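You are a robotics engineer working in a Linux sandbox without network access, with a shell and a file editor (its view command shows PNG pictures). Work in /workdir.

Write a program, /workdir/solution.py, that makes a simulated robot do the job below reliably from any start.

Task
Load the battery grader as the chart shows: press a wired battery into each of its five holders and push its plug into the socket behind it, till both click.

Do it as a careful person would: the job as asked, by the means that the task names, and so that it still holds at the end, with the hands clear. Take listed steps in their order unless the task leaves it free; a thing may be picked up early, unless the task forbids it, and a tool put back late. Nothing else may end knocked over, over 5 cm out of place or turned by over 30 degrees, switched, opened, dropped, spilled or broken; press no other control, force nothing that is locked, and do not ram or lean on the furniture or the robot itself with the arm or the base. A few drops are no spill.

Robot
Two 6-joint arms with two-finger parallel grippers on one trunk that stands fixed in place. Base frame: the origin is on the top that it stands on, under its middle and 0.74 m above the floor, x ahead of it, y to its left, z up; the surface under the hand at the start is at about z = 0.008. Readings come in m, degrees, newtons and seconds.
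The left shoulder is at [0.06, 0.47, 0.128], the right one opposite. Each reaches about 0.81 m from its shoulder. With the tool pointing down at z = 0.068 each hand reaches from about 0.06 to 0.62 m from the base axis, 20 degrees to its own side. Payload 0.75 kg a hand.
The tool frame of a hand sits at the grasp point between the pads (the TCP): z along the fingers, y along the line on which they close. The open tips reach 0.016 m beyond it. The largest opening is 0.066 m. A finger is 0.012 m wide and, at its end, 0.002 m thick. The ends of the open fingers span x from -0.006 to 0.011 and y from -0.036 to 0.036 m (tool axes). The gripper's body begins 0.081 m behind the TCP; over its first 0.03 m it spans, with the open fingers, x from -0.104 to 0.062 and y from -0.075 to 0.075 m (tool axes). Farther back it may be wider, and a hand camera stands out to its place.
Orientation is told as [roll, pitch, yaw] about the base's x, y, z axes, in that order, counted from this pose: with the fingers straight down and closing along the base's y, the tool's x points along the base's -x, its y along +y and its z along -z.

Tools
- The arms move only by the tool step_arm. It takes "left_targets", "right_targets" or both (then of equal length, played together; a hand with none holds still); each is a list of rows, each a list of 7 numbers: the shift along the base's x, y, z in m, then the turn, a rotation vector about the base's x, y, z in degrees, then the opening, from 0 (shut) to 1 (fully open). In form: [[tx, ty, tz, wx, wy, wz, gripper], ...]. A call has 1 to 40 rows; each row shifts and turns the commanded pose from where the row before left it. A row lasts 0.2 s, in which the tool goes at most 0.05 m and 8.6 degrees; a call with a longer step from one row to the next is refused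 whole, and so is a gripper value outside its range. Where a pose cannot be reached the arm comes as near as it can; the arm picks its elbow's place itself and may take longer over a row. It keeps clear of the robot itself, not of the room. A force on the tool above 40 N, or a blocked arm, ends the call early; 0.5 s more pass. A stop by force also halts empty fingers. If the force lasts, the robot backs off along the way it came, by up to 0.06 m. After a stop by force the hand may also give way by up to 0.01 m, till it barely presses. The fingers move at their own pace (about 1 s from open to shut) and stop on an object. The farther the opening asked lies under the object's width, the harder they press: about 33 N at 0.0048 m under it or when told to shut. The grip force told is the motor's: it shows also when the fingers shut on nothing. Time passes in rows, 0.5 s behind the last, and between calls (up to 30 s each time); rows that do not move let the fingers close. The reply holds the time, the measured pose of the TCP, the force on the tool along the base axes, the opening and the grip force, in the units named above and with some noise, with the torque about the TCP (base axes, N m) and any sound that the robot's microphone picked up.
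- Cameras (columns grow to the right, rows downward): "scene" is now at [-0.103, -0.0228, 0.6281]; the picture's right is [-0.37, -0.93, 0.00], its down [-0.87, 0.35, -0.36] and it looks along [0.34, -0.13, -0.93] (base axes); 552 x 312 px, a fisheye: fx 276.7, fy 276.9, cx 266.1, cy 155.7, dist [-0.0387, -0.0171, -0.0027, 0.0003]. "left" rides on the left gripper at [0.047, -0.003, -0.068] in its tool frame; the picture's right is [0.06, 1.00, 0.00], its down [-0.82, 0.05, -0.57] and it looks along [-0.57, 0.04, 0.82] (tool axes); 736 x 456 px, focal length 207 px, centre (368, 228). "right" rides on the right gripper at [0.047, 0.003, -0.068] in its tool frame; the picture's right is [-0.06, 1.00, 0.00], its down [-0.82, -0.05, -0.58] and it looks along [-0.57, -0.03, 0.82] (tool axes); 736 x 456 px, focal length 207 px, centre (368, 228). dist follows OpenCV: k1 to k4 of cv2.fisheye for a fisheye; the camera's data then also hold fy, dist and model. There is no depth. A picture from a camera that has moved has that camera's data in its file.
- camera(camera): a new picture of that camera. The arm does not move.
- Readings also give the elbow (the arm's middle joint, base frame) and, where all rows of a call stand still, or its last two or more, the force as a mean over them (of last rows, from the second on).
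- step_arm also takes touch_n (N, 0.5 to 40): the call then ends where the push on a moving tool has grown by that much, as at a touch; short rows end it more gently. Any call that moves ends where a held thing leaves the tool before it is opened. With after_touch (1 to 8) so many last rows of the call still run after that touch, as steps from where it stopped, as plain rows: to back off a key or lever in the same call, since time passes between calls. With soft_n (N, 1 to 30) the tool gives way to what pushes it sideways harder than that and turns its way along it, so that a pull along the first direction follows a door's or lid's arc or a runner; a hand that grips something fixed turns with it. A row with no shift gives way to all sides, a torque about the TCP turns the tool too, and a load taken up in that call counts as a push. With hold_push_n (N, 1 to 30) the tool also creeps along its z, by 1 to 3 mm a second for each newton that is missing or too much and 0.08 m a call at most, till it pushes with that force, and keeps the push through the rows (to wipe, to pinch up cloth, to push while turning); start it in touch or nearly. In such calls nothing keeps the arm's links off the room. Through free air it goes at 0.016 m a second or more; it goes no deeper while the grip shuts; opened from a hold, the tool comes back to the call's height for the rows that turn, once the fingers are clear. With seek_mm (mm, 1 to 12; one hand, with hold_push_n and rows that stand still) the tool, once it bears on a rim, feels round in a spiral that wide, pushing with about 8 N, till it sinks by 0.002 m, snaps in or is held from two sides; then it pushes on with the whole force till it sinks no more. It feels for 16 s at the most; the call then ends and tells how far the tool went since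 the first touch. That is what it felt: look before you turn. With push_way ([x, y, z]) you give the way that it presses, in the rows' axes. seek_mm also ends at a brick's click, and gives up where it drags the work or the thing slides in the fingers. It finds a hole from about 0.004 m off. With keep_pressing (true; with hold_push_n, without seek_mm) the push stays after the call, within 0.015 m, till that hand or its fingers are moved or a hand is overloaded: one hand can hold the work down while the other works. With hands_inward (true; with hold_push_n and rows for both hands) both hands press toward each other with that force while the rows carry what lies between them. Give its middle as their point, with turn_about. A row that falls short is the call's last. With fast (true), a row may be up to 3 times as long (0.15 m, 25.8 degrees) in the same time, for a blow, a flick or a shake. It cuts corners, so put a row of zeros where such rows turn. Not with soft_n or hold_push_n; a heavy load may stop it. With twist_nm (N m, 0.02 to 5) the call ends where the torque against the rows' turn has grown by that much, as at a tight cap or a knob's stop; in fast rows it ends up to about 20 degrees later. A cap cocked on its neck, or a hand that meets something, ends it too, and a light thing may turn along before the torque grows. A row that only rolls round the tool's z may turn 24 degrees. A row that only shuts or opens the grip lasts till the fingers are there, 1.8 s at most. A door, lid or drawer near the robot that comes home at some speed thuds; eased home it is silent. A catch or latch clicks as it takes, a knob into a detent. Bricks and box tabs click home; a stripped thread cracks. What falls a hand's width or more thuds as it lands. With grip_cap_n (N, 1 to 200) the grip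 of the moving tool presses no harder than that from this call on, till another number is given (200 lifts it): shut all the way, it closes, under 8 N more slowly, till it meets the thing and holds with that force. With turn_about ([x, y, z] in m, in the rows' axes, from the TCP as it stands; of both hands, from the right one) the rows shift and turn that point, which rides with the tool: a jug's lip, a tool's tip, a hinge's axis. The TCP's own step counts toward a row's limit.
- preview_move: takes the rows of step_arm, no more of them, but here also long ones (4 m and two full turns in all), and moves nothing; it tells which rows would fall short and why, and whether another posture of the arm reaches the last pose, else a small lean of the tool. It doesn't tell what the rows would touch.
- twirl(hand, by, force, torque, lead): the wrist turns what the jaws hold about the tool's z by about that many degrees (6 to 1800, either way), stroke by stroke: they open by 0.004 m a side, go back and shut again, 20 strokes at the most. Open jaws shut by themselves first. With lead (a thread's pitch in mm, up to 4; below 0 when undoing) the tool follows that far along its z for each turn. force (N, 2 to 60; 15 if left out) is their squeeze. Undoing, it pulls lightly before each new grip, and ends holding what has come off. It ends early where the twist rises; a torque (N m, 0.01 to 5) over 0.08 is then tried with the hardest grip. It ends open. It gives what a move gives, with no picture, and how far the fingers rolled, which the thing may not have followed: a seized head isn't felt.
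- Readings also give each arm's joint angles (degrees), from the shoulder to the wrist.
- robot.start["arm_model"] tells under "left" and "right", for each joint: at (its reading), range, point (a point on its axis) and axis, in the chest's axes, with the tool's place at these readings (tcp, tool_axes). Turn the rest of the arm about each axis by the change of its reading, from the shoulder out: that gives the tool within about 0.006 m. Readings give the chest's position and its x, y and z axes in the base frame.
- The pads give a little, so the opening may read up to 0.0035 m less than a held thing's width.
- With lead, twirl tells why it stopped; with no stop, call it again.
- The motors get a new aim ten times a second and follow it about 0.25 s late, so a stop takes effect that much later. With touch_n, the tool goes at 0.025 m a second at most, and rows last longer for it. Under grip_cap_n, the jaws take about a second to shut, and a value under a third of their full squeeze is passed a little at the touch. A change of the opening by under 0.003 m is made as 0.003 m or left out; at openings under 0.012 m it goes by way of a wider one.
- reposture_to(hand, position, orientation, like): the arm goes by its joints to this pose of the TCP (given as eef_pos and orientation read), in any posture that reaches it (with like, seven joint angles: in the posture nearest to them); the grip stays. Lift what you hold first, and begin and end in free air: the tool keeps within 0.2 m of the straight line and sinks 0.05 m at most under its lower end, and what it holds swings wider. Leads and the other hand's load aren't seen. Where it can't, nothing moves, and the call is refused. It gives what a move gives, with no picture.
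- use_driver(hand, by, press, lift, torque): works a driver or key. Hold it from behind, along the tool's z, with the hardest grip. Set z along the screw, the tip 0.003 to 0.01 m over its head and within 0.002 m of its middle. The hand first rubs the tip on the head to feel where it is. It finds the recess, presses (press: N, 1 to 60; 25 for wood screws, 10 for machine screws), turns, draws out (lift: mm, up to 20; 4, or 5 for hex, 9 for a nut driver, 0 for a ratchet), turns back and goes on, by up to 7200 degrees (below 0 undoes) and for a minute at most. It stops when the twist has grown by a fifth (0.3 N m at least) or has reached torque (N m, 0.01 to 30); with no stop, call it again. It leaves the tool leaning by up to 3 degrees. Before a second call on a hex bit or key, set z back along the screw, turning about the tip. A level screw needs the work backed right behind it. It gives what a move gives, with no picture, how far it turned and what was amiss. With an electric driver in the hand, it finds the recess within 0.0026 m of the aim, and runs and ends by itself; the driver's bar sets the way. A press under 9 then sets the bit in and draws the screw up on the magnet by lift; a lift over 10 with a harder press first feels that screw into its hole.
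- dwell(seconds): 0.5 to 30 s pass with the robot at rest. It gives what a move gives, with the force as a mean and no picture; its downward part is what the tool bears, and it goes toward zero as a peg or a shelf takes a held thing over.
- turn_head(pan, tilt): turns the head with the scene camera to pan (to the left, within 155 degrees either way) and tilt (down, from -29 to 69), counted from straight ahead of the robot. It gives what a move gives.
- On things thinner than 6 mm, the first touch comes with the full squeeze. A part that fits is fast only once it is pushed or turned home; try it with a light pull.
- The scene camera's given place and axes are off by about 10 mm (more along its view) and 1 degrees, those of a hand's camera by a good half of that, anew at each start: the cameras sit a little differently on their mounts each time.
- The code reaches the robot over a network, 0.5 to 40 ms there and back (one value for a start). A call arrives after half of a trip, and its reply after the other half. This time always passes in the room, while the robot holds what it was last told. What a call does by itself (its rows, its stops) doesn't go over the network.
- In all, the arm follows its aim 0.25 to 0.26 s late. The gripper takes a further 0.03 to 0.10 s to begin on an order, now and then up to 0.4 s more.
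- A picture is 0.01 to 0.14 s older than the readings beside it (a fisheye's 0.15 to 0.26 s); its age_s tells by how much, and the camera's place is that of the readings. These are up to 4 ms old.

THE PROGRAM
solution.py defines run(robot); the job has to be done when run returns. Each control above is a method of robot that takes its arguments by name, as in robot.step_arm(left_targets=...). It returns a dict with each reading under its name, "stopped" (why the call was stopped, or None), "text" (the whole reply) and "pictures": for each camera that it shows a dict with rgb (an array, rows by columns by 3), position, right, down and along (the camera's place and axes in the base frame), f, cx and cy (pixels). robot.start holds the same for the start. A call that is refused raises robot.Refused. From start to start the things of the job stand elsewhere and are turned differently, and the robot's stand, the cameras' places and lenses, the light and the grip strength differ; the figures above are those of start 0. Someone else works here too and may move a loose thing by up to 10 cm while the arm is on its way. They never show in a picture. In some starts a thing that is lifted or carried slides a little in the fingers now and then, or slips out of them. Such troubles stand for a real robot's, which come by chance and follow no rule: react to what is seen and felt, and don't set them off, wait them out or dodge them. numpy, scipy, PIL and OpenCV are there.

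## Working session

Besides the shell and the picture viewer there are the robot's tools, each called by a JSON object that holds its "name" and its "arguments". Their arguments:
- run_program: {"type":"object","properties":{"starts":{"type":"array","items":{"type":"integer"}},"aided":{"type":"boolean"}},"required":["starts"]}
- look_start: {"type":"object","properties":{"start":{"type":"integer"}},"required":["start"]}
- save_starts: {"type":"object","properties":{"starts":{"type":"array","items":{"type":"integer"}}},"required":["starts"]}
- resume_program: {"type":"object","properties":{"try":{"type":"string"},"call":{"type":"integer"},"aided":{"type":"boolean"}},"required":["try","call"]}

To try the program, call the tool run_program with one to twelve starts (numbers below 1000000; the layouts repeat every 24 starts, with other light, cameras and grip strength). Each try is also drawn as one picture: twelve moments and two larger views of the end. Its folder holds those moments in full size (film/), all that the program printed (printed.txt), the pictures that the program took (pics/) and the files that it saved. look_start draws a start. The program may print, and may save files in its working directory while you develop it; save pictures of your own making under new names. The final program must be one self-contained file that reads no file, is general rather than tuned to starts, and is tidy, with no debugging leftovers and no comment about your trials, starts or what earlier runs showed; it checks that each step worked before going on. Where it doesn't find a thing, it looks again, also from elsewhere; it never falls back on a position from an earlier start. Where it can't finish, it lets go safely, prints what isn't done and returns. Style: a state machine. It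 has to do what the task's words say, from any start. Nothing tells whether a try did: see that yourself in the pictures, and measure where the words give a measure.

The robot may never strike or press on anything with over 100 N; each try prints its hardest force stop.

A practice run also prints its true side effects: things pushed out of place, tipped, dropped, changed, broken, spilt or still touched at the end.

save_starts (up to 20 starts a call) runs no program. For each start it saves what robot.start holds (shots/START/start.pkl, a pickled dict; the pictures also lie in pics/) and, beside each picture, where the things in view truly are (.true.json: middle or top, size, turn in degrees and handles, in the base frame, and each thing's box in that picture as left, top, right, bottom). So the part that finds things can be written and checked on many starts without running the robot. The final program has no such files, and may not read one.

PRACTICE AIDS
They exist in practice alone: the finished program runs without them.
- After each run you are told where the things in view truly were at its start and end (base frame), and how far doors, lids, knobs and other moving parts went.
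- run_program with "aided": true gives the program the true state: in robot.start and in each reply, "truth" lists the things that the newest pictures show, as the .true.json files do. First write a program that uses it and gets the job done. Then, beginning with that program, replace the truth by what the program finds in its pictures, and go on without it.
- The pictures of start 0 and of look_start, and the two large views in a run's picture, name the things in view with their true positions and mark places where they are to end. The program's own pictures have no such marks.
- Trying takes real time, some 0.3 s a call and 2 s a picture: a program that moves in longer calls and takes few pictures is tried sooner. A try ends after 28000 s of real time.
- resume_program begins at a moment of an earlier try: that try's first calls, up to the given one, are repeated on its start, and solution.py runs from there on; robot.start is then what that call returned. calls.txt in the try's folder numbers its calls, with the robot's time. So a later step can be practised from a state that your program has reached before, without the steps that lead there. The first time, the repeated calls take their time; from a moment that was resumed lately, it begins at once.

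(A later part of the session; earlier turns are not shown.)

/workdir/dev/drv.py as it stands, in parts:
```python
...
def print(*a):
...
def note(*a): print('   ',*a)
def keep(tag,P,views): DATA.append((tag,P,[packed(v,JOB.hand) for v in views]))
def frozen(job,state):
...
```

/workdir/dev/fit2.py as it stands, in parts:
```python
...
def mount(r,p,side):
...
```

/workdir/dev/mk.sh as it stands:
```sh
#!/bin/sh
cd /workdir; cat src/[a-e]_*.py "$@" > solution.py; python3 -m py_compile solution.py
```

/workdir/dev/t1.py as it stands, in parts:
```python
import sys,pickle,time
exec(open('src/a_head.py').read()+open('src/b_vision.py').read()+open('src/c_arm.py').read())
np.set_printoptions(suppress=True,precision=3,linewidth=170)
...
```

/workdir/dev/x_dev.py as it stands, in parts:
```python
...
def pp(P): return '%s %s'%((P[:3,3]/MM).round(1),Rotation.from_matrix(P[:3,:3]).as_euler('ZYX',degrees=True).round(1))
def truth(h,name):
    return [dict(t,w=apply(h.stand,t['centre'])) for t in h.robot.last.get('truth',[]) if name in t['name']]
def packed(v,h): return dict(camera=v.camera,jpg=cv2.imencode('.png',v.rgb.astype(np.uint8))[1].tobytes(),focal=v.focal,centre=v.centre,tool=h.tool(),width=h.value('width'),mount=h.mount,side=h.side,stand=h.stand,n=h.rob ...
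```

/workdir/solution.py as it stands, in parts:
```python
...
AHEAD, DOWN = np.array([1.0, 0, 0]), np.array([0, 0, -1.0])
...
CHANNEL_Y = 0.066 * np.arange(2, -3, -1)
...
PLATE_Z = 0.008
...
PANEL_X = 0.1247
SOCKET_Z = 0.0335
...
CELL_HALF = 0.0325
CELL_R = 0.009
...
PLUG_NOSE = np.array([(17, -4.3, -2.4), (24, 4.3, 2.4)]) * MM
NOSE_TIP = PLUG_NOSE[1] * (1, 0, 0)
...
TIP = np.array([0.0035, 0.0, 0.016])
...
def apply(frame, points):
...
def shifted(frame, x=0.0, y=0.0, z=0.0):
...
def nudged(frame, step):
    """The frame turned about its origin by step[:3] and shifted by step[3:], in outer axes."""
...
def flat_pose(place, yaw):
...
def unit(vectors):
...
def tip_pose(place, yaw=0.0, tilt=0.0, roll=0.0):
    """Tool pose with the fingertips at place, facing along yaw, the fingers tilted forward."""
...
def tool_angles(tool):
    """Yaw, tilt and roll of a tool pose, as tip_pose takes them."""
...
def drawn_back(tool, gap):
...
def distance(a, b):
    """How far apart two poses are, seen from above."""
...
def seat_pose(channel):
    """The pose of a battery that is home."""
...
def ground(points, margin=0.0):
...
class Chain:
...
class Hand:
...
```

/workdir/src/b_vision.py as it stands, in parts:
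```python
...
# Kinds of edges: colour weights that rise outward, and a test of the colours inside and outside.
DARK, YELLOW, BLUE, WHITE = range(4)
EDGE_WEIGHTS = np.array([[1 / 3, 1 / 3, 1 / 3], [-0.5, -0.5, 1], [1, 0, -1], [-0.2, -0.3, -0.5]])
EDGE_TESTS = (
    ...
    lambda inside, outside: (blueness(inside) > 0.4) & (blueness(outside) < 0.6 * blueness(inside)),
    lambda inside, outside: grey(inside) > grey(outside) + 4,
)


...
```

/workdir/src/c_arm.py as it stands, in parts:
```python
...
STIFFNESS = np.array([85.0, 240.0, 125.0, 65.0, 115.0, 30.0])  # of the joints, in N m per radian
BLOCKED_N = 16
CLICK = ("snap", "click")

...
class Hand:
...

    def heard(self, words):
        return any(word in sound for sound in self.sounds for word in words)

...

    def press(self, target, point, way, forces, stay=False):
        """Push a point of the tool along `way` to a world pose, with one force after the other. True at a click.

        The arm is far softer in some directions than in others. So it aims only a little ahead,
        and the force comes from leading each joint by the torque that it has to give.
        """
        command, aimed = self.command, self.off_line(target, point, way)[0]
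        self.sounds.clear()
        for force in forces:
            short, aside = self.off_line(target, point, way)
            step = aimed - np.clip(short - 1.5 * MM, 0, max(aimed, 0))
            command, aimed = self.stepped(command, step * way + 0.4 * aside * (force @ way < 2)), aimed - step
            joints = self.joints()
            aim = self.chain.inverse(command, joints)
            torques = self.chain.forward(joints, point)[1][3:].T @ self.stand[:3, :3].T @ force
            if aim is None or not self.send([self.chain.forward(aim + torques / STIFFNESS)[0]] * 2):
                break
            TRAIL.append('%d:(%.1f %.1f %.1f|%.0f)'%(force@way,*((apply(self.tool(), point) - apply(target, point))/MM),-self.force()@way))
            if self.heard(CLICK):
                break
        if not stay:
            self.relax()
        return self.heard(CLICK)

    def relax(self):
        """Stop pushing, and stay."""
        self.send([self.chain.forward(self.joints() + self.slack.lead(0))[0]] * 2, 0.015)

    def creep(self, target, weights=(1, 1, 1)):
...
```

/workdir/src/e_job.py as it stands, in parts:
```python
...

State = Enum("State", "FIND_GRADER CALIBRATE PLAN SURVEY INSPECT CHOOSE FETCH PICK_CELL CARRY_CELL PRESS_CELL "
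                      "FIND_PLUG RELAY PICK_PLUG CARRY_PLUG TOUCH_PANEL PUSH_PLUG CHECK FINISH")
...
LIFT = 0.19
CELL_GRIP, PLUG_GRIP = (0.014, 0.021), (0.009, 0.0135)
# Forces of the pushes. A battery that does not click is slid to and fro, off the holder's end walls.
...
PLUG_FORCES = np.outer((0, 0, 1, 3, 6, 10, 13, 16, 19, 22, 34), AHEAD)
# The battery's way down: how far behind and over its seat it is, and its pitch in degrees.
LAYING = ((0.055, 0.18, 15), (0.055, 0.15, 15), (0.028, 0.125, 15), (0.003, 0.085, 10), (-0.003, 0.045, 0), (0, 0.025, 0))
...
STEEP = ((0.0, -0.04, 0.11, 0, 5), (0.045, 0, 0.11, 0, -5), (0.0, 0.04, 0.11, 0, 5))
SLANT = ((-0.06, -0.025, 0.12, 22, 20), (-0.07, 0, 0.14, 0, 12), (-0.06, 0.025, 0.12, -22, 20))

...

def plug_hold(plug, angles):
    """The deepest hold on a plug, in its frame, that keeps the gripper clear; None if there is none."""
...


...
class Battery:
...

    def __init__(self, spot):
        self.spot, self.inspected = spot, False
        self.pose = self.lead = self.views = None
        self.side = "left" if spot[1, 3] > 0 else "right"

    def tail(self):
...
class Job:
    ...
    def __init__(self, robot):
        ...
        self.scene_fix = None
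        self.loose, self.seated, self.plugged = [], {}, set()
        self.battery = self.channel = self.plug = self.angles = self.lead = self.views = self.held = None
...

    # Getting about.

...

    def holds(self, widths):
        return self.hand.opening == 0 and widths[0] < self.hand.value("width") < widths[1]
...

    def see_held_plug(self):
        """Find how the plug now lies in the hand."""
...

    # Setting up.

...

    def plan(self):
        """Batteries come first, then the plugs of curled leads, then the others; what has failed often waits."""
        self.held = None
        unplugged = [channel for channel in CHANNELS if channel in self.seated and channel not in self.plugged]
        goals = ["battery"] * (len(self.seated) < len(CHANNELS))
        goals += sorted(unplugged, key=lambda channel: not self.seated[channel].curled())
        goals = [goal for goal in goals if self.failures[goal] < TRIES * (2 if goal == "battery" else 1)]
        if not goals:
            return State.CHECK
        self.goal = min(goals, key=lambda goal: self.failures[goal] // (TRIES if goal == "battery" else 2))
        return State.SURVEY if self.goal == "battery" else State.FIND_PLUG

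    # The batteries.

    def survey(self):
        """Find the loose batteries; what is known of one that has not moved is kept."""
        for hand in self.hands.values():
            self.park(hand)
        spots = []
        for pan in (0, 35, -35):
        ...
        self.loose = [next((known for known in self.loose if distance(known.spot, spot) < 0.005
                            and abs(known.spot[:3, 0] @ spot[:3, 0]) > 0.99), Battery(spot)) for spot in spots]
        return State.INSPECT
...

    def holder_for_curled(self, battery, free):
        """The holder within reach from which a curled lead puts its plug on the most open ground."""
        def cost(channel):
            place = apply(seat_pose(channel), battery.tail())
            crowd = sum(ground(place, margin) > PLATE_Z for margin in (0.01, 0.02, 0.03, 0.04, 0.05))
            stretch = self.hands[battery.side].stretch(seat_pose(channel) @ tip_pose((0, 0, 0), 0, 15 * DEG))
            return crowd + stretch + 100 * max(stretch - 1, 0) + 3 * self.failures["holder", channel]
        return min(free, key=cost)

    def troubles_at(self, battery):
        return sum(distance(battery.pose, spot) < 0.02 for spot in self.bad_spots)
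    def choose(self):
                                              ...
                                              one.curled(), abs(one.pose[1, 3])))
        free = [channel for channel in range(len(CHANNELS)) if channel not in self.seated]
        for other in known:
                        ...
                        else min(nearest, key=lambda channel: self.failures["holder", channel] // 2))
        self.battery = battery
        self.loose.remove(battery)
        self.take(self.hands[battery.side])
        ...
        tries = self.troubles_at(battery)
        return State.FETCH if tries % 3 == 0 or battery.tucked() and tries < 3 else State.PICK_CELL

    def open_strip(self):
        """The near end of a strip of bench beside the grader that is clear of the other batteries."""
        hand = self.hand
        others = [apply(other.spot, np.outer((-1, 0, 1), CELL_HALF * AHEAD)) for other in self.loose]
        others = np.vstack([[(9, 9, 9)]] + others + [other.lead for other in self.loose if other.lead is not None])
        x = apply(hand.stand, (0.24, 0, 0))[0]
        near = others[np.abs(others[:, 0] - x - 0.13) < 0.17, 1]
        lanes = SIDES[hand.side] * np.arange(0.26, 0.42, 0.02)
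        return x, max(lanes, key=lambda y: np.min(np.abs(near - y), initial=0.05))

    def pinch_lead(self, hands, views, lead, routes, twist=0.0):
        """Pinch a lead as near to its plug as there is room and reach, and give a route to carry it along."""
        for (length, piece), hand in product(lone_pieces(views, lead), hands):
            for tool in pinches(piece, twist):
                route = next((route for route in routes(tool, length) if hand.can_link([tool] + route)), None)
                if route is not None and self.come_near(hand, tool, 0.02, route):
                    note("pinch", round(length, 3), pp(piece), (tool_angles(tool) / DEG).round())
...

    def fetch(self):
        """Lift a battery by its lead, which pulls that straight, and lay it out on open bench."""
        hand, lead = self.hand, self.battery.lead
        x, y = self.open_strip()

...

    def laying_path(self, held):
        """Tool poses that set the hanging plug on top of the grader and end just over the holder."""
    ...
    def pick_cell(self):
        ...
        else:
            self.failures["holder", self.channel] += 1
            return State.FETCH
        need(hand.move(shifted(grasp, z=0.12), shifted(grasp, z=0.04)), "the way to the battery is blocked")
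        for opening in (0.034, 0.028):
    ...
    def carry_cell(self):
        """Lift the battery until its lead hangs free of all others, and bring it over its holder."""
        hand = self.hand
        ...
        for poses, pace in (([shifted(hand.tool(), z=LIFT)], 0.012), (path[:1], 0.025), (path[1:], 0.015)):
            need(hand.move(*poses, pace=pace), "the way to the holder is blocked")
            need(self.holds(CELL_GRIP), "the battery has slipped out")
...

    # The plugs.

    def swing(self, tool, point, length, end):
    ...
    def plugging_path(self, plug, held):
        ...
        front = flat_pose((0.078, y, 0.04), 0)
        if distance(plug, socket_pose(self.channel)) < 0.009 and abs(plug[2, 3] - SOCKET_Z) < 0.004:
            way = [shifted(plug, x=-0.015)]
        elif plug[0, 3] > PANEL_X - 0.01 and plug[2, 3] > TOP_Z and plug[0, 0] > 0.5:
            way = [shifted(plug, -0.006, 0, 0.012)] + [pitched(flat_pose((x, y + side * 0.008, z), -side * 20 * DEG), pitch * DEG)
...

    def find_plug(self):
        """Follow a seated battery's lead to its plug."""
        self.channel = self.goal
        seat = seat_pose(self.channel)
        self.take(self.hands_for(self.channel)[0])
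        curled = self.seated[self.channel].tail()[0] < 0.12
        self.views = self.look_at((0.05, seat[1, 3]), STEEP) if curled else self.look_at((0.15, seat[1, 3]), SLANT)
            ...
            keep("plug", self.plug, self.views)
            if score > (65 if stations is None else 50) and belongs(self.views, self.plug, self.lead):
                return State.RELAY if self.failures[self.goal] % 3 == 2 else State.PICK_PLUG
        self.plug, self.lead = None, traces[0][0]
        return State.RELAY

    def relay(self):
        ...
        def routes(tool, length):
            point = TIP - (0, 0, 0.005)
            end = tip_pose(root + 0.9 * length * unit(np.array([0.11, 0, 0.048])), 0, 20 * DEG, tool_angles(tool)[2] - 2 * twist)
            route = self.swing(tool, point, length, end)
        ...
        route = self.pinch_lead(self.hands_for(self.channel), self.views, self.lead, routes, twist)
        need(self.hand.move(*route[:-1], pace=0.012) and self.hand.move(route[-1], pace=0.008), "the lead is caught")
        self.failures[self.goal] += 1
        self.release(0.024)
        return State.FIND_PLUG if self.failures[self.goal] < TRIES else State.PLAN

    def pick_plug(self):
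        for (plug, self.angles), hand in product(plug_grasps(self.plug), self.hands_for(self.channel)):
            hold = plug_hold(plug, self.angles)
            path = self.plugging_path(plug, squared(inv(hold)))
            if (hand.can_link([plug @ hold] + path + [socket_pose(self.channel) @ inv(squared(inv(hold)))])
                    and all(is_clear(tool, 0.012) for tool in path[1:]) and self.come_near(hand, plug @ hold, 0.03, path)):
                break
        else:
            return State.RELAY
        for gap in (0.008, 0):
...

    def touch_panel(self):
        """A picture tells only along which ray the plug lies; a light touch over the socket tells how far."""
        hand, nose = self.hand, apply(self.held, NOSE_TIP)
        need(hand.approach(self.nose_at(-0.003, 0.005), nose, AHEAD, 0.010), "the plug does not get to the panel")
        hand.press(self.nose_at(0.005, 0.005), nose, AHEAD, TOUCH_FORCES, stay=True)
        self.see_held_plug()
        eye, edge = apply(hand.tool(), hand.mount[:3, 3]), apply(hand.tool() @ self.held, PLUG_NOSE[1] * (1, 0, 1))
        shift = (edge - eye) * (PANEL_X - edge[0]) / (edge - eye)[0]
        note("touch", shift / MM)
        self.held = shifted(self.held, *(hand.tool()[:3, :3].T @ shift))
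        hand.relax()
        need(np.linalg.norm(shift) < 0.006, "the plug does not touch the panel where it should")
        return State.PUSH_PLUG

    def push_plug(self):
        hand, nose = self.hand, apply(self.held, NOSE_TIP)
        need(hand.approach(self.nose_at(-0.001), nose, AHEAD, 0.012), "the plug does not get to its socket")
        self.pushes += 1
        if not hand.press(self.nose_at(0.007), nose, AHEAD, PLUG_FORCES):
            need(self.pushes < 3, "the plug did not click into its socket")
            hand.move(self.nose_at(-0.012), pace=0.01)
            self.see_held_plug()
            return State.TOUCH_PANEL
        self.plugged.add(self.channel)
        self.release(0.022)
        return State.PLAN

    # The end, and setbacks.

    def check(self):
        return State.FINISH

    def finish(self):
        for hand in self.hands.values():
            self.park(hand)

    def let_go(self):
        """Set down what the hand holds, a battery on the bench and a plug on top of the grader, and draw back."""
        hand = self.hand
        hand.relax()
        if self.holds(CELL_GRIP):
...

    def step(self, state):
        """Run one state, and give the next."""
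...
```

```bash
cd /workdir && mkdir -p bak && cp -r src bak/src_046 && python3 - <<'EOF'
def sub(p,*pairs):
    s=open(p).read()
    for a,b in pairs:
        if isinstance(a,tuple):
            i=s.index(a[0]); j=s.index(a[1],i); s=s[:i]+b+s[j:]
        else:
            assert s.count(a)==1,(p,a,s.count(a)); s=s.replace(a,b)
    open(p,'w').write(s)
open('/workdir/dev/sub.py','w').write('''def sub(p,*pairs):
    s=open(p).read()
    for a,b in pairs:
        if isinstance(a,tuple):
            i=s.index(a[0]); j=s.index(a[1],i); s=s[:i]+b+s[j:]
        else:
            assert s.count(a)==1,(p,a,s.count(a)); s=s.replace(a,b)
    open(p,'w').write(s)
''')
sub('src/b_vision.py',
("DARK, YELLOW, BLUE, WHITE = range(4)","DARK, YELLOW, BLUE, WHITE, SHADED_YELLOW = range(5)"),
("[-0.2, -0.3, -0.5]])","[-0.2, -0.3, -0.5], [-0.5, -0.5, 1]])"),
("grey(outside) + 4,\n","grey(outside) + 4,\n    lambda inside, outside: yellowness(inside) > np.maximum(yellowness(outside), 0.12) + 0.15,\n"))
sub('src/c_arm.py',
(("    def press(self, target","    def relax(self)"),'''    def press(self, target, point, way, forces, stay=False):
        """Push a point of the tool along `way` to a world pose, with one force after the other. True at a click.

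        The arm is far softer in some directions than in others. So it aims only a little ahead,
        and the force comes from leading each joint by the torque that it has to give.
        A click is followed by one last, firm push.
        """
        command, aimed = self.command, self.off_line(target, point, way)[0]
        self.sounds.clear()
        for force in forces:
            clicked = self.clicked()
            force = FIRM_N * way if clicked else force
            short, aside = self.off_line(target, point, way)
            step = aimed - np.clip(short - 1.5 * MM, 0, max(aimed, 0))
            command, aimed = self.stepped(command, step * way + 0.4 * aside * (force @ way < 2)), aimed - step
            joints = self.joints()
            aim = self.chain.inverse(command, joints)
            torques = self.chain.forward(joints, point)[1][3:].T @ self.stand[:3, :3].T @ force
            if aim is None or not self.send([self.chain.forward(aim + torques / STIFFNESS)[0]] * 2):
                break
            TRAIL.append(trail(self, target, point, way, force))
            if clicked:
                break
        if not stay:
            self.relax()
        return self.clicked()

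'''),
('''    def heard(self, words):
        return any(word in sound for sound in self.sounds for word in words)''','''    def clicked(self):
        return any(word in sound for sound in self.sounds for word in ("snap", "click"))'''),
('''BLOCKED_N = 16
CLICK = ("snap", "click")''','''BLOCKED_N, FIRM_N = 16, 22'''))
sub('src/e_job.py',
(("State = Enum(","SIDES = "),'''State = Enum("State", "FIND_GRADER CALIBRATE PLAN SURVEY INSPECT CHOOSE FETCH PICK_CELL CARRY_CELL PRESS_CELL CHECK_CELL "
                      "FIND_PLUG RELAY PICK_PLUG CARRY_PLUG TOUCH_PANEL PUSH_PLUG CHECK_PLUG MEND FINISH")
'''),
("# The battery's way down","MENDING_N = (0, 3, 7, 11, 15, 19, 23, 27)\n# The battery's way down"),
('''    def __init__(self, spot):
        self.spot, self.inspected = spot, False
        self.pose = self.lead = self.views = None
        self.side = "left" if spot[1, 3] > 0 else "right"
''','''    def __init__(self, spot, side):
        self.spot, self.side, self.inspected = spot, side, False
        self.pose = self.lead = self.views = None
'''),
(("        self.loose, self.seated, self.plugged = ","    # Getting about."),'''        self.loose, self.seated, self.plugged, self.checked = [], {}, set(), set()
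        self.battery = self.channel = self.plug = self.lead = self.views = self.held = self.mending = None
        self.goal, self.failures, self.bad_spots = "setup", Counter(), []
        self.touches = 0

'''),
(("    def see_held_plug(self):","    # Setting up."),'''    def fit_held_plug(self):
        """A fit of the plug in the hand."""
        hand = self.hand
        need(self.holds(PLUG_GRIP), "the plug has slipped out")
        view = hand.look()
        hand.find_grader(view)
        spread = [1 * DEG, 4 * DEG, 1 * DEG, 1 * MM, 0.5 * MM, 1.5 * MM]
        guesses = [pitched(self.held, pitch * DEG) @ pose(None, (0, 0, z * MM)) for z, pitch in product((0, 2.5, -2.5), (0, 8, -8))]
        fits = [Fit(view, held_plug_outline, hand.mount, guess, spread, (5, 3, 2), PLUG_BODY.mean(axis=0)) for guess in guesses]
        fit = max(fits, key=lambda fit: fit.count // 3)
        note("held plug", pp(inv(self.held) @ fit.pose), np.bincount(fit.matched[:, 9].astype(int), minlength=5), "at", pp(inv(socket_pose(self.channel)) @ hand.tool() @ fit.pose))
        keep("held", hand.tool() @ fit.pose, [view])
        need(fit.count >= 9, "the plug is not seen between the fingers")
        return fit

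'''),
(("    def plan(self):","    # The batteries."),'''    def plan(self):
        """Batteries come first, then the plugs, those of curled leads before the others, and last a look at each channel."""
        self.held = None
        channels = [channel for channel in CHANNELS if channel in self.seated and self.failures[channel] < TRIES]
        unplugged = [channel for channel in channels if channel not in self.plugged]
        unchecked = [channel for channel in channels if channel not in self.checked]
        if len(self.seated) < len(CHANNELS) and self.failures["battery"] < 2 * TRIES:
            self.goal, self.checked = "battery", set()
            return State.SURVEY
        if unplugged:
            self.goal = min(unplugged, key=lambda channel: (self.failures[channel] // 2, not self.seated[channel].curled()))
            self.checked = set()
        elif unchecked:
            self.goal = min(unchecked)
        else:
            return State.FINISH
        return State.CHECK_CELL

'''),
("> 0.99), Battery(spot)) for spot in spots]","> 0.99), Battery(spot, self.hands_for(spot)[0].side)) for spot in spots]"),
)
EOF
grep -n "hands_for\|self.angles\|self.pushes\|see_held_plug" src/e_job.py
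```

```text
298:                            and abs(known.spot[:3, 0] @ spot[:3, 0]) > 0.99), Battery(spot, self.hands_for(spot)[0].side)) for spot in spots]
514:    def hands_for(self, channel):
523:        self.take(self.hands_for(self.channel)[0])
551:        route = self.pinch_lead(self.hands_for(self.channel), self.views, self.lead, routes, twist)
558:        for (plug, self.angles), hand in product(plug_grasps(self.plug), self.hands_for(self.channel)):
559:            hold = plug_hold(plug, self.angles)
570:            note("pregrasp", pp(seen), round(score), (self.angles / DEG).round(), (apply(hold, TIP) / MM).round(1))
574:            deeper = plug_hold(plug, self.angles)
588:        self.see_held_plug()
589:        self.pushes = 0
601:        self.see_held_plug()
613:        self.pushes += 1
615:            need(self.pushes < 3, "the plug did not click into its socket")
617:            self.see_held_plug()
```

```bash
cd /workdir && cat > /tmp/e.py <<'EOF'
exec(open('/workdir/dev/sub.py').read())
sub('src/e_job.py',
(("    def hands_for(self, channel):","    def find_plug(self):"),""),
('''    def holds(self, widths):''','''    def hands_for(self, thing):
        """Both hands, the one that is nearer to a thing first."""
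        return sorted(self.hands.values(), key=lambda hand: hand.stretch(tip_pose(thing[:3, 3])))

    def come_near(self, hand, tool, opening, onward):
        """Bring a hand close to a grasp, if it can reach that and go on from there."""
        self.take(hand)
        self.rise(hand, 0.13)
        before = drawn_back(tool, 0.02)
        above = shifted(before, z=max(0.03, 0.12 - apply(before, TIP)[2]))
        hand.opening = opening
        if not hand.reaches(above, tool, *onward):
            return False
        need(hand.move(above, shifted(before, z=0.015)) and hand.move(before, pace=0.015), "the hand's way is blocked")
        return True

    def pinch_lead(self, hands, views, lead, routes, twist=0.0):
        """Pinch a lead as near to its plug as there is room and reach, lift it, and give a route to carry it along."""
        for (length, piece), hand in product(lone_pieces(views, lead), hands):
            for tool in pinches(piece, twist):
                route = next((route for route in routes(tool, length) if hand.can_link([tool] + route)), None)
                if route is not None and self.come_near(hand, tool, 0.02, route):
                    note("pinch", round(length, 3), pp(piece), (tool_angles(tool) / DEG).round(), (tool_angles(route[-1]) / DEG).round())
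                    hand.find_grader(hand.look())
                    hand.opening = 0.015
                    need(hand.settle(drawn_back(tool, 0.005), 1.5 * MM, 4), "the fingers do not get to the lead")
                    hand.send([hand.stepped(hand.command, 0.008 * tool[:3, 2])] * 2)
                    hand.grip(0)
                    need(hand.move(route[0], pace=0.012), "the lead is caught")
                    view = hand.look()
                    keep("pinched", hand.tool(), [view])
                    return route[1:]
        raise Setback("there is no room for the fingers at the lead")

    def holds(self, widths):'''),
(("    def holder_for_curled(self","    def troubles_at"),'''    def holder_for_curled(self, battery, free):
        """The holder from which a curled lead puts its plug on the most open ground."""
        def cost(channel):
            place = apply(seat_pose(channel), battery.tail())
            crowd = sum(ground(place, margin) > PLATE_Z for margin in (0.01, 0.02, 0.03, 0.04, 0.05))
            return crowd + 3 * self.failures["holder", channel]
        return min(free, key=cost)

'''),
(("        free = [channel for channel in range(len(CHANNELS)) if channel not in self.seated]","        self.battery = battery\n"),
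'''        mates = [other for other in known if other.side == battery.side]
        free = [channel for channel in sorted(CHANNELS)[::SIDES[battery.side]] if channel not in self.seated][:len(mates)]
        for other in mates:
            if other is not battery and other.curled() and len(free) > 1:
                free.remove(self.holder_for_curled(other, free))
        self.channel = (self.holder_for_curled(battery, free) if battery.curled()
                        else min(free[::-1], key=lambda channel: self.failures["holder", channel] // 3))
'''),
(("    def open_strip(self):","    def fetch(self):"),'''    def open_strip(self):
        """The near end of a strip of bench beside the grader that is clear of the robot, the chart and the other batteries."""
        hand = self.hand
        others = [apply(other.spot, np.outer((-1, 0, 1), CELL_HALF * AHEAD)) for other in self.loose]
        others = np.vstack([np.empty((0, 3))] + others + [other.lead for other in self.loose if other.lead is not None])
        shoulder = apply(hand.stand, hand.chain.shoulder)[:2]

        def room(end):
            along, across = (others[:, :2] - end).T
            free = np.min(np.abs(across[np.abs(along - 0.13) < 0.17]), initial=0.05)
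            return min(free, np.linalg.norm(end - shoulder) - 0.18, abs(shoulder[1]) + 0.07 - abs(end[1]))

        return max((np.array([x, SIDES[hand.side] * y]) for x, least in ((-0.09, 0.26), (0.04, 0.35))
                    for y in np.arange(least, 0.44, 0.02)), key=room)

'''),
('''        hand, lead = self.hand, self.battery.lead
''','''        need(self.channel not in self.plugged, "a battery whose plug is in cannot be taken")
        hand, lead = self.hand, self.battery.lead
'''),
(("    def laying_path(self, held):","        else:\n            self.failures[\"holder\""),'''    def laying_path(self, grasp, held):
        """Tool poses that lift a battery till its lead hangs free, set its plug on top of the grader and end over the holder.

        A battery whose plug is in already stays low.
        """
        seat = seat_pose(self.channel)
        path = [self.holding(pitched(shifted(seat, x=x, z=z), pitch * DEG), held) for x, z, pitch in LAYING]
        return [shifted(grasp, z=0.04)] + path[-2:] if self.channel in self.plugged else [shifted(grasp, z=LIFT)] + path

    def pick_cell(self):
        hand, cell = self.hand, self.battery.pose
        self.rise(hand)
        hand.opening = 0.04
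        for roll, tilt in product((0, 20, -20), (15, 25, 5, -10)):
            hold = tip_pose(CELL_HOLD, 0, tilt * DEG, roll * DEG)
            grasp, held = cell @ hold, squared(inv(hold))
            if hand.reaches(shifted(grasp, z=0.12), grasp, *self.laying_path(grasp, held), self.holding(seat_pose(self.channel), held)):
                break
'''),
('''        else:
            self.failures["holder", self.channel] += 1
            return State.FETCH''','''        else:
            return State.FETCH'''),
(('''        """Lift the battery until its lead hangs free''','''            need(hand.move(*poses, pace=pace)'''),'''        hand = self.hand
        path = self.laying_path(hand.tool(), self.held)
        for poses, pace in ((path[:1], 0.012), (path[1:2], 0.025), (path[2:], 0.015)):
'''),
("CELL_GRIP, PLUG_GRIP =","CELL_HOLD = (0.002, 0, -0.003)\nCELL_GRIP, PLUG_GRIP ="),
('''    # The plugs.
''','''    def check_cell(self):
        """See that a battery is still in its holder, and down at both ends."""
        self.channel = self.goal
        seat = seat_pose(self.channel)
        self.take(self.hands_for(seat)[0])
        views = self.look_at(seat[:3, 3], STEEP[::2])
        need(views, "the holder cannot be looked at")
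        spread = [1e-4, 10 * DEG, 0.3 * DEG, 2 * MM, 0.2 * MM, 5 * MM]
        fits = [Fit(view, cell_outline, view.camera, seat, spread, (12, 6, 3, 2)) for view in views]
        cell = nudged(seat, np.mean([fit.step for fit in fits], axis=0))
        rise = cell[2, 3] + abs(cell[2, 0]) * CELL_HALF - seat[2, 3]
        note("seat", pp(inv(seat) @ cell), [fit.count for fit in fits], round(rise / MM, 1))
        if max(fit.count for fit in fits) < 32 or distance(cell, seat) > 4 * MM:
            del self.seated[self.channel]
            raise Setback("the battery has left its holder")
        if rise > 3.5 * MM:
            self.mending = self.holding(cell, inv(tip_pose(CELL_HOLD, 0, 15 * DEG))), 0.028, DOWN
            return State.MEND
        return State.CHECK_PLUG if self.channel in self.plugged else State.FIND_PLUG

    # The plugs.
'''),
(('''        if distance(plug, socket_pose(self.channel)) < 0.009''','''plug[0, 3] > PANEL_X - 0.01'''),"        if "),
('''        self.channel = self.goal
        seat = seat_pose(self.channel)
        self.take(self.hands_for(self.channel)[0])
        curled''','''        seat, home = seat_pose(self.channel), socket_pose(self.channel)
        self.take(self.hands_for(home)[0])
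        curled'''),
('''            if score > (65 if''','''            if np.linalg.norm(apply(self.plug, NOSE_TIP) - apply(home, PLUG_NOSE[0] * AHEAD)) < 4 * MM and self.plug[0, 0] > 0.95:
                return State.CHECK_PLUG
            if score > (65 if'''),
(("            point = TIP - (0, 0, 0.005)\n","        need(self.hand.move(*route[:-1]"),'''            for share, height, tilt in product((2, 1, 0), (0.048, 0.06), (20, 0, 35)):
                place = root + 0.88 * length * unit(np.array([0.11, 0, height]))
                route = self.swing(tool, TIP - (0, 0, 0.005), length, tip_pose(place, 0, tilt * DEG, tool_angles(tool)[2] - share * twist))
                if all(is_clear(tool, 0.012) for tool in route[1:]):
                    yield route

        route = self.pinch_lead(self.hands_for(socket_pose(self.channel)), self.views, self.lead, routes, twist)
'''),
("        return State.FIND_PLUG if self.failures[self.goal] < TRIES else State.PLAN","        return State.CHECK_CELL if self.failures[self.goal] < TRIES else State.PLAN"),
(("    def pick_plug(self):","                break\n        else:\n            return State.RELAY"),'''    def pick_plug(self):
        home = socket_pose(self.channel)
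        for (plug, angles), hand in product(plug_grasps(self.plug), self.hands_for(home)):
            hold = plug_hold(plug, angles)
            grasp, held = plug @ hold, squared(inv(hold))
            path = self.plugging_path(grasp @ held, held)
            if (hand.can_link([grasp] + path + [home @ inv(held)]) and all(is_clear(tool, 0.012) for tool in path[1:])
                    and self.come_near(hand, grasp, 0.03, path)):
'''),
("(self.angles / DEG)","(angles / DEG)"),("plug_hold(plug, self.angles)","plug_hold(plug, angles)"),
('''        self.see_held_plug()
        self.pushes = 0
''','''        self.held, self.touches = self.fit_held_plug().pose, 0
'''),
(("    def touch_panel(self):","    def step(self, state):"),'''    def touch_panel(self):
        """A picture tells only along which ray the plug's tip lies; a light touch over the socket tells how far.

        The tip counts as seen only before the plain yellow between the hole and the mark's upper edge.
        """
        hand, nose = self.hand, apply(self.held, NOSE_TIP)
        self.touches += 1
        need(self.touches < 5, "the plug does not click into its socket")
        need(hand.approach(self.nose_at(-0.003, 0.0047), nose, AHEAD, 0.010), "the plug does not get to the panel")
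        hand.press(self.nose_at(0.005, 0.0047), nose, AHEAD, TOUCH_FORCES, stay=True)
        fit = self.fit_held_plug()
        on_yellow = np.count_nonzero(fit.matched[:, 9] == SHADED_YELLOW) >= 8
        held = fit.pose if on_yellow else pitched(self.held, 6 * DEG)
        eye, edge = apply(hand.tool(), hand.mount[:3, 3]), apply(hand.tool() @ held, PLUG_NOSE[1] * (1, 0, 1))
        shift = (edge - eye) * (PANEL_X - edge[0]) / (edge - eye)[0]
        note("touch", (shift / MM).round(1), round(((edge + shift)[2] - SOCKET_Z) / MM, 1))
        self.held = shifted(held, *(hand.tool()[:3, :3].T @ shift))
        hand.relax()
        need(np.linalg.norm(shift) < 0.007, "the plug does not touch the panel where it should")
        need(is_clear(self.nose_at(0.004), 0.011), "the fingers hold the plug too near to its nose")
        return State.PUSH_PLUG if on_yellow and (edge + shift)[2] > SOCKET_Z + 4.4 * MM else State.TOUCH_PANEL

    def push_plug(self):
        hand, nose = self.hand, apply(self.held, NOSE_TIP)
        need(hand.approach(self.nose_at(-0.001), nose, AHEAD, 0.012), "the plug does not get to its socket")
        if not hand.press(self.nose_at(0.007), nose, AHEAD, PLUG_FORCES):
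            hand.move(self.nose_at(-0.012), pace=0.01)
            self.held = self.fit_held_plug().pose
            return State.TOUCH_PANEL
        self.plugged.add(self.channel)
        self.failures[self.goal] = min(self.failures[self.goal], TRIES - 3)
        self.release(0.022)
        return State.PLAN

    def check_plug(self):
        """See from above that a plug is all the way in its socket."""
        home = socket_pose(self.channel)
        views = self.look_at(home[:3, 3], OVERHEAD)
        need(views, "the socket cannot be looked at")
        gap, score = plug_gap(views, home)
        note("gap", gap / MM, round(score), [plug_gap([view], home)[0] / MM for view in views])
        keep("home", home, views)
        self.plugged.discard(self.channel)
        need(score > 8 * len(views), "the plug is not in its socket")
        self.plugged.add(self.channel)
        if gap > 3 * MM:
            self.mending = shifted(home, x=-gap) @ tip_pose((0.007, 0, -0.0045), 0, 30 * DEG), 0.022, AHEAD
            return State.MEND
        self.checked.add(self.channel)
        return State.PLAN

    # Setbacks, and the end.

    def mend(self):
        """Take hold of a battery or a plug that stands a little out of its place, and press it home."""
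        hand, (tool, opening, way) = self.hand, self.mending
        self.checked.clear()
        need(self.come_near(hand, tool, opening, []), "it is out of reach")
        hand.find_grader(hand.look())
        need(hand.settle(tool, 1 * MM, 4), "the fingers do not get around it")
        hand.grip(0)
        hand.press(shifted(hand.tool(), *(0.005 * way)), TIP, way, np.outer(MENDING_N, way))
        self.failures[self.goal] += 1
        self.release(opening)
        return State.PLAN

    def finish(self):
        for hand in self.hands.values():
            self.park(hand)
        for channel in sorted(set(CHANNELS) - self.checked):
            lack = ("has no battery" if channel not in self.seated else "is not plugged in" if channel not in self.plugged
                    else "could not be confirmed by sight")
            print(f"Not done: CH {channel + 1} {lack}.")

    def let_go(self):
        """Set down what the hand holds, a battery on its holder or on the bench and a plug on top of the grader, and draw back."""
        hand = self.hand
        hand.relax()
        if self.held is not None and self.holds(CELL_GRIP):
            place = self.holding(shifted(seat_pose(self.channel), z=0.008), self.held)
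            if np.linalg.norm(apply(place, TIP) - hand.tip()) > 0.04 and self.channel not in self.plugged:
                place = flat_pose((*self.open_strip() + (0.03, 0), CELL_R + 0.001), 0) @ inv(self.held)
                self.rise(hand, LIFT)
                hand.move(*(shifted(place, x=x, z=z) for x, z in ((0.1, LIFT), (0.08, 0.12), (0, 0.02))), pace=0.02)
            hand.settle(place, 1.5 * MM, 3)
        elif self.held is not None and self.holds(PLUG_GRIP):
            y = CHANNEL_Y[self.channel]
            way = [pitched(flat_pose((x, y, z), 0), pitch * DEG) @ inv(self.held)
                   for x, z, pitch in ((0.085, 0.04, 0), (0.09, 0.075, 10), (0.147, 0.074, 20))]
            hand.move(*way, pace=0.012)
            hand.settle(way[-1], 3 * MM, 2)
        elif hand.opening == 0 and self.goal == "battery":
            hand.move(tip_pose((*hand.tip()[:2], ground(hand.tip(), 0.05) + 0.03)), pace=0.015)
        self.release(max(hand.opening, 0.028))
        self.rise(hand)

'''),
("SLANT = (","OVERHEAD = ((0.04, -0.015, 0.11, 0, -5), (0.04, 0.015, 0.11, 0, -5))\nSLANT = ("),
)
EOF
python3 /tmp/e.py && cat >> dev/x_dev.py <<'EOF'
def near_truth(h,name,p):
    T=[t for t in truth(h,name) if np.linalg.norm(t['w']-p)<0.03]
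    return min(T,key=lambda t:np.linalg.norm(t['w']-p)) if T else None
def trail(h,target,point,way,force):
    p=apply(h.tool(),point); out='%d:(%.1f %.1f %.1f|%.0f)'%(force@way,*((p-apply(target,point))/MM),-h.force()@way)
    t=near_truth(h,'wired battery',p) if way[2] else None
    return out+('[%.1f %.1f %.1f]'%tuple((t['w']-apply(target,point))/MM) if t else '')
EOF
sed -i "s/^def keep(tag,P,views): DATA/KEEP=('held','pinched','home','pregrasp','plug')\ndef keep(tag,P,views):\n    if tag in KEEP: DATA/" dev/drv.py && sed -i "s/cv2.imencode('.png',v.rgb.astype(np.uint8))/cv2.imencode('.jpg',v.rgb.astype(np.uint8),[1,98,cv2.IMWRITE_JPEG_SAMPLING_FACTOR,cv2.IMWRITE_JPEG_SAMPLING_FACTOR_444])/" dev/x_dev.py && dev/mk.sh dev/x_dev.py dev/drv.py && python3 -m pyflakes solution.py 2>&1 | head; python3 -c "
import cv2;print(cv2.IMWRITE_JPEG_SAMPLING_FACTOR_444)"; nproc
```

```text
python3.13: No module named pyflakes
1118481
2
```

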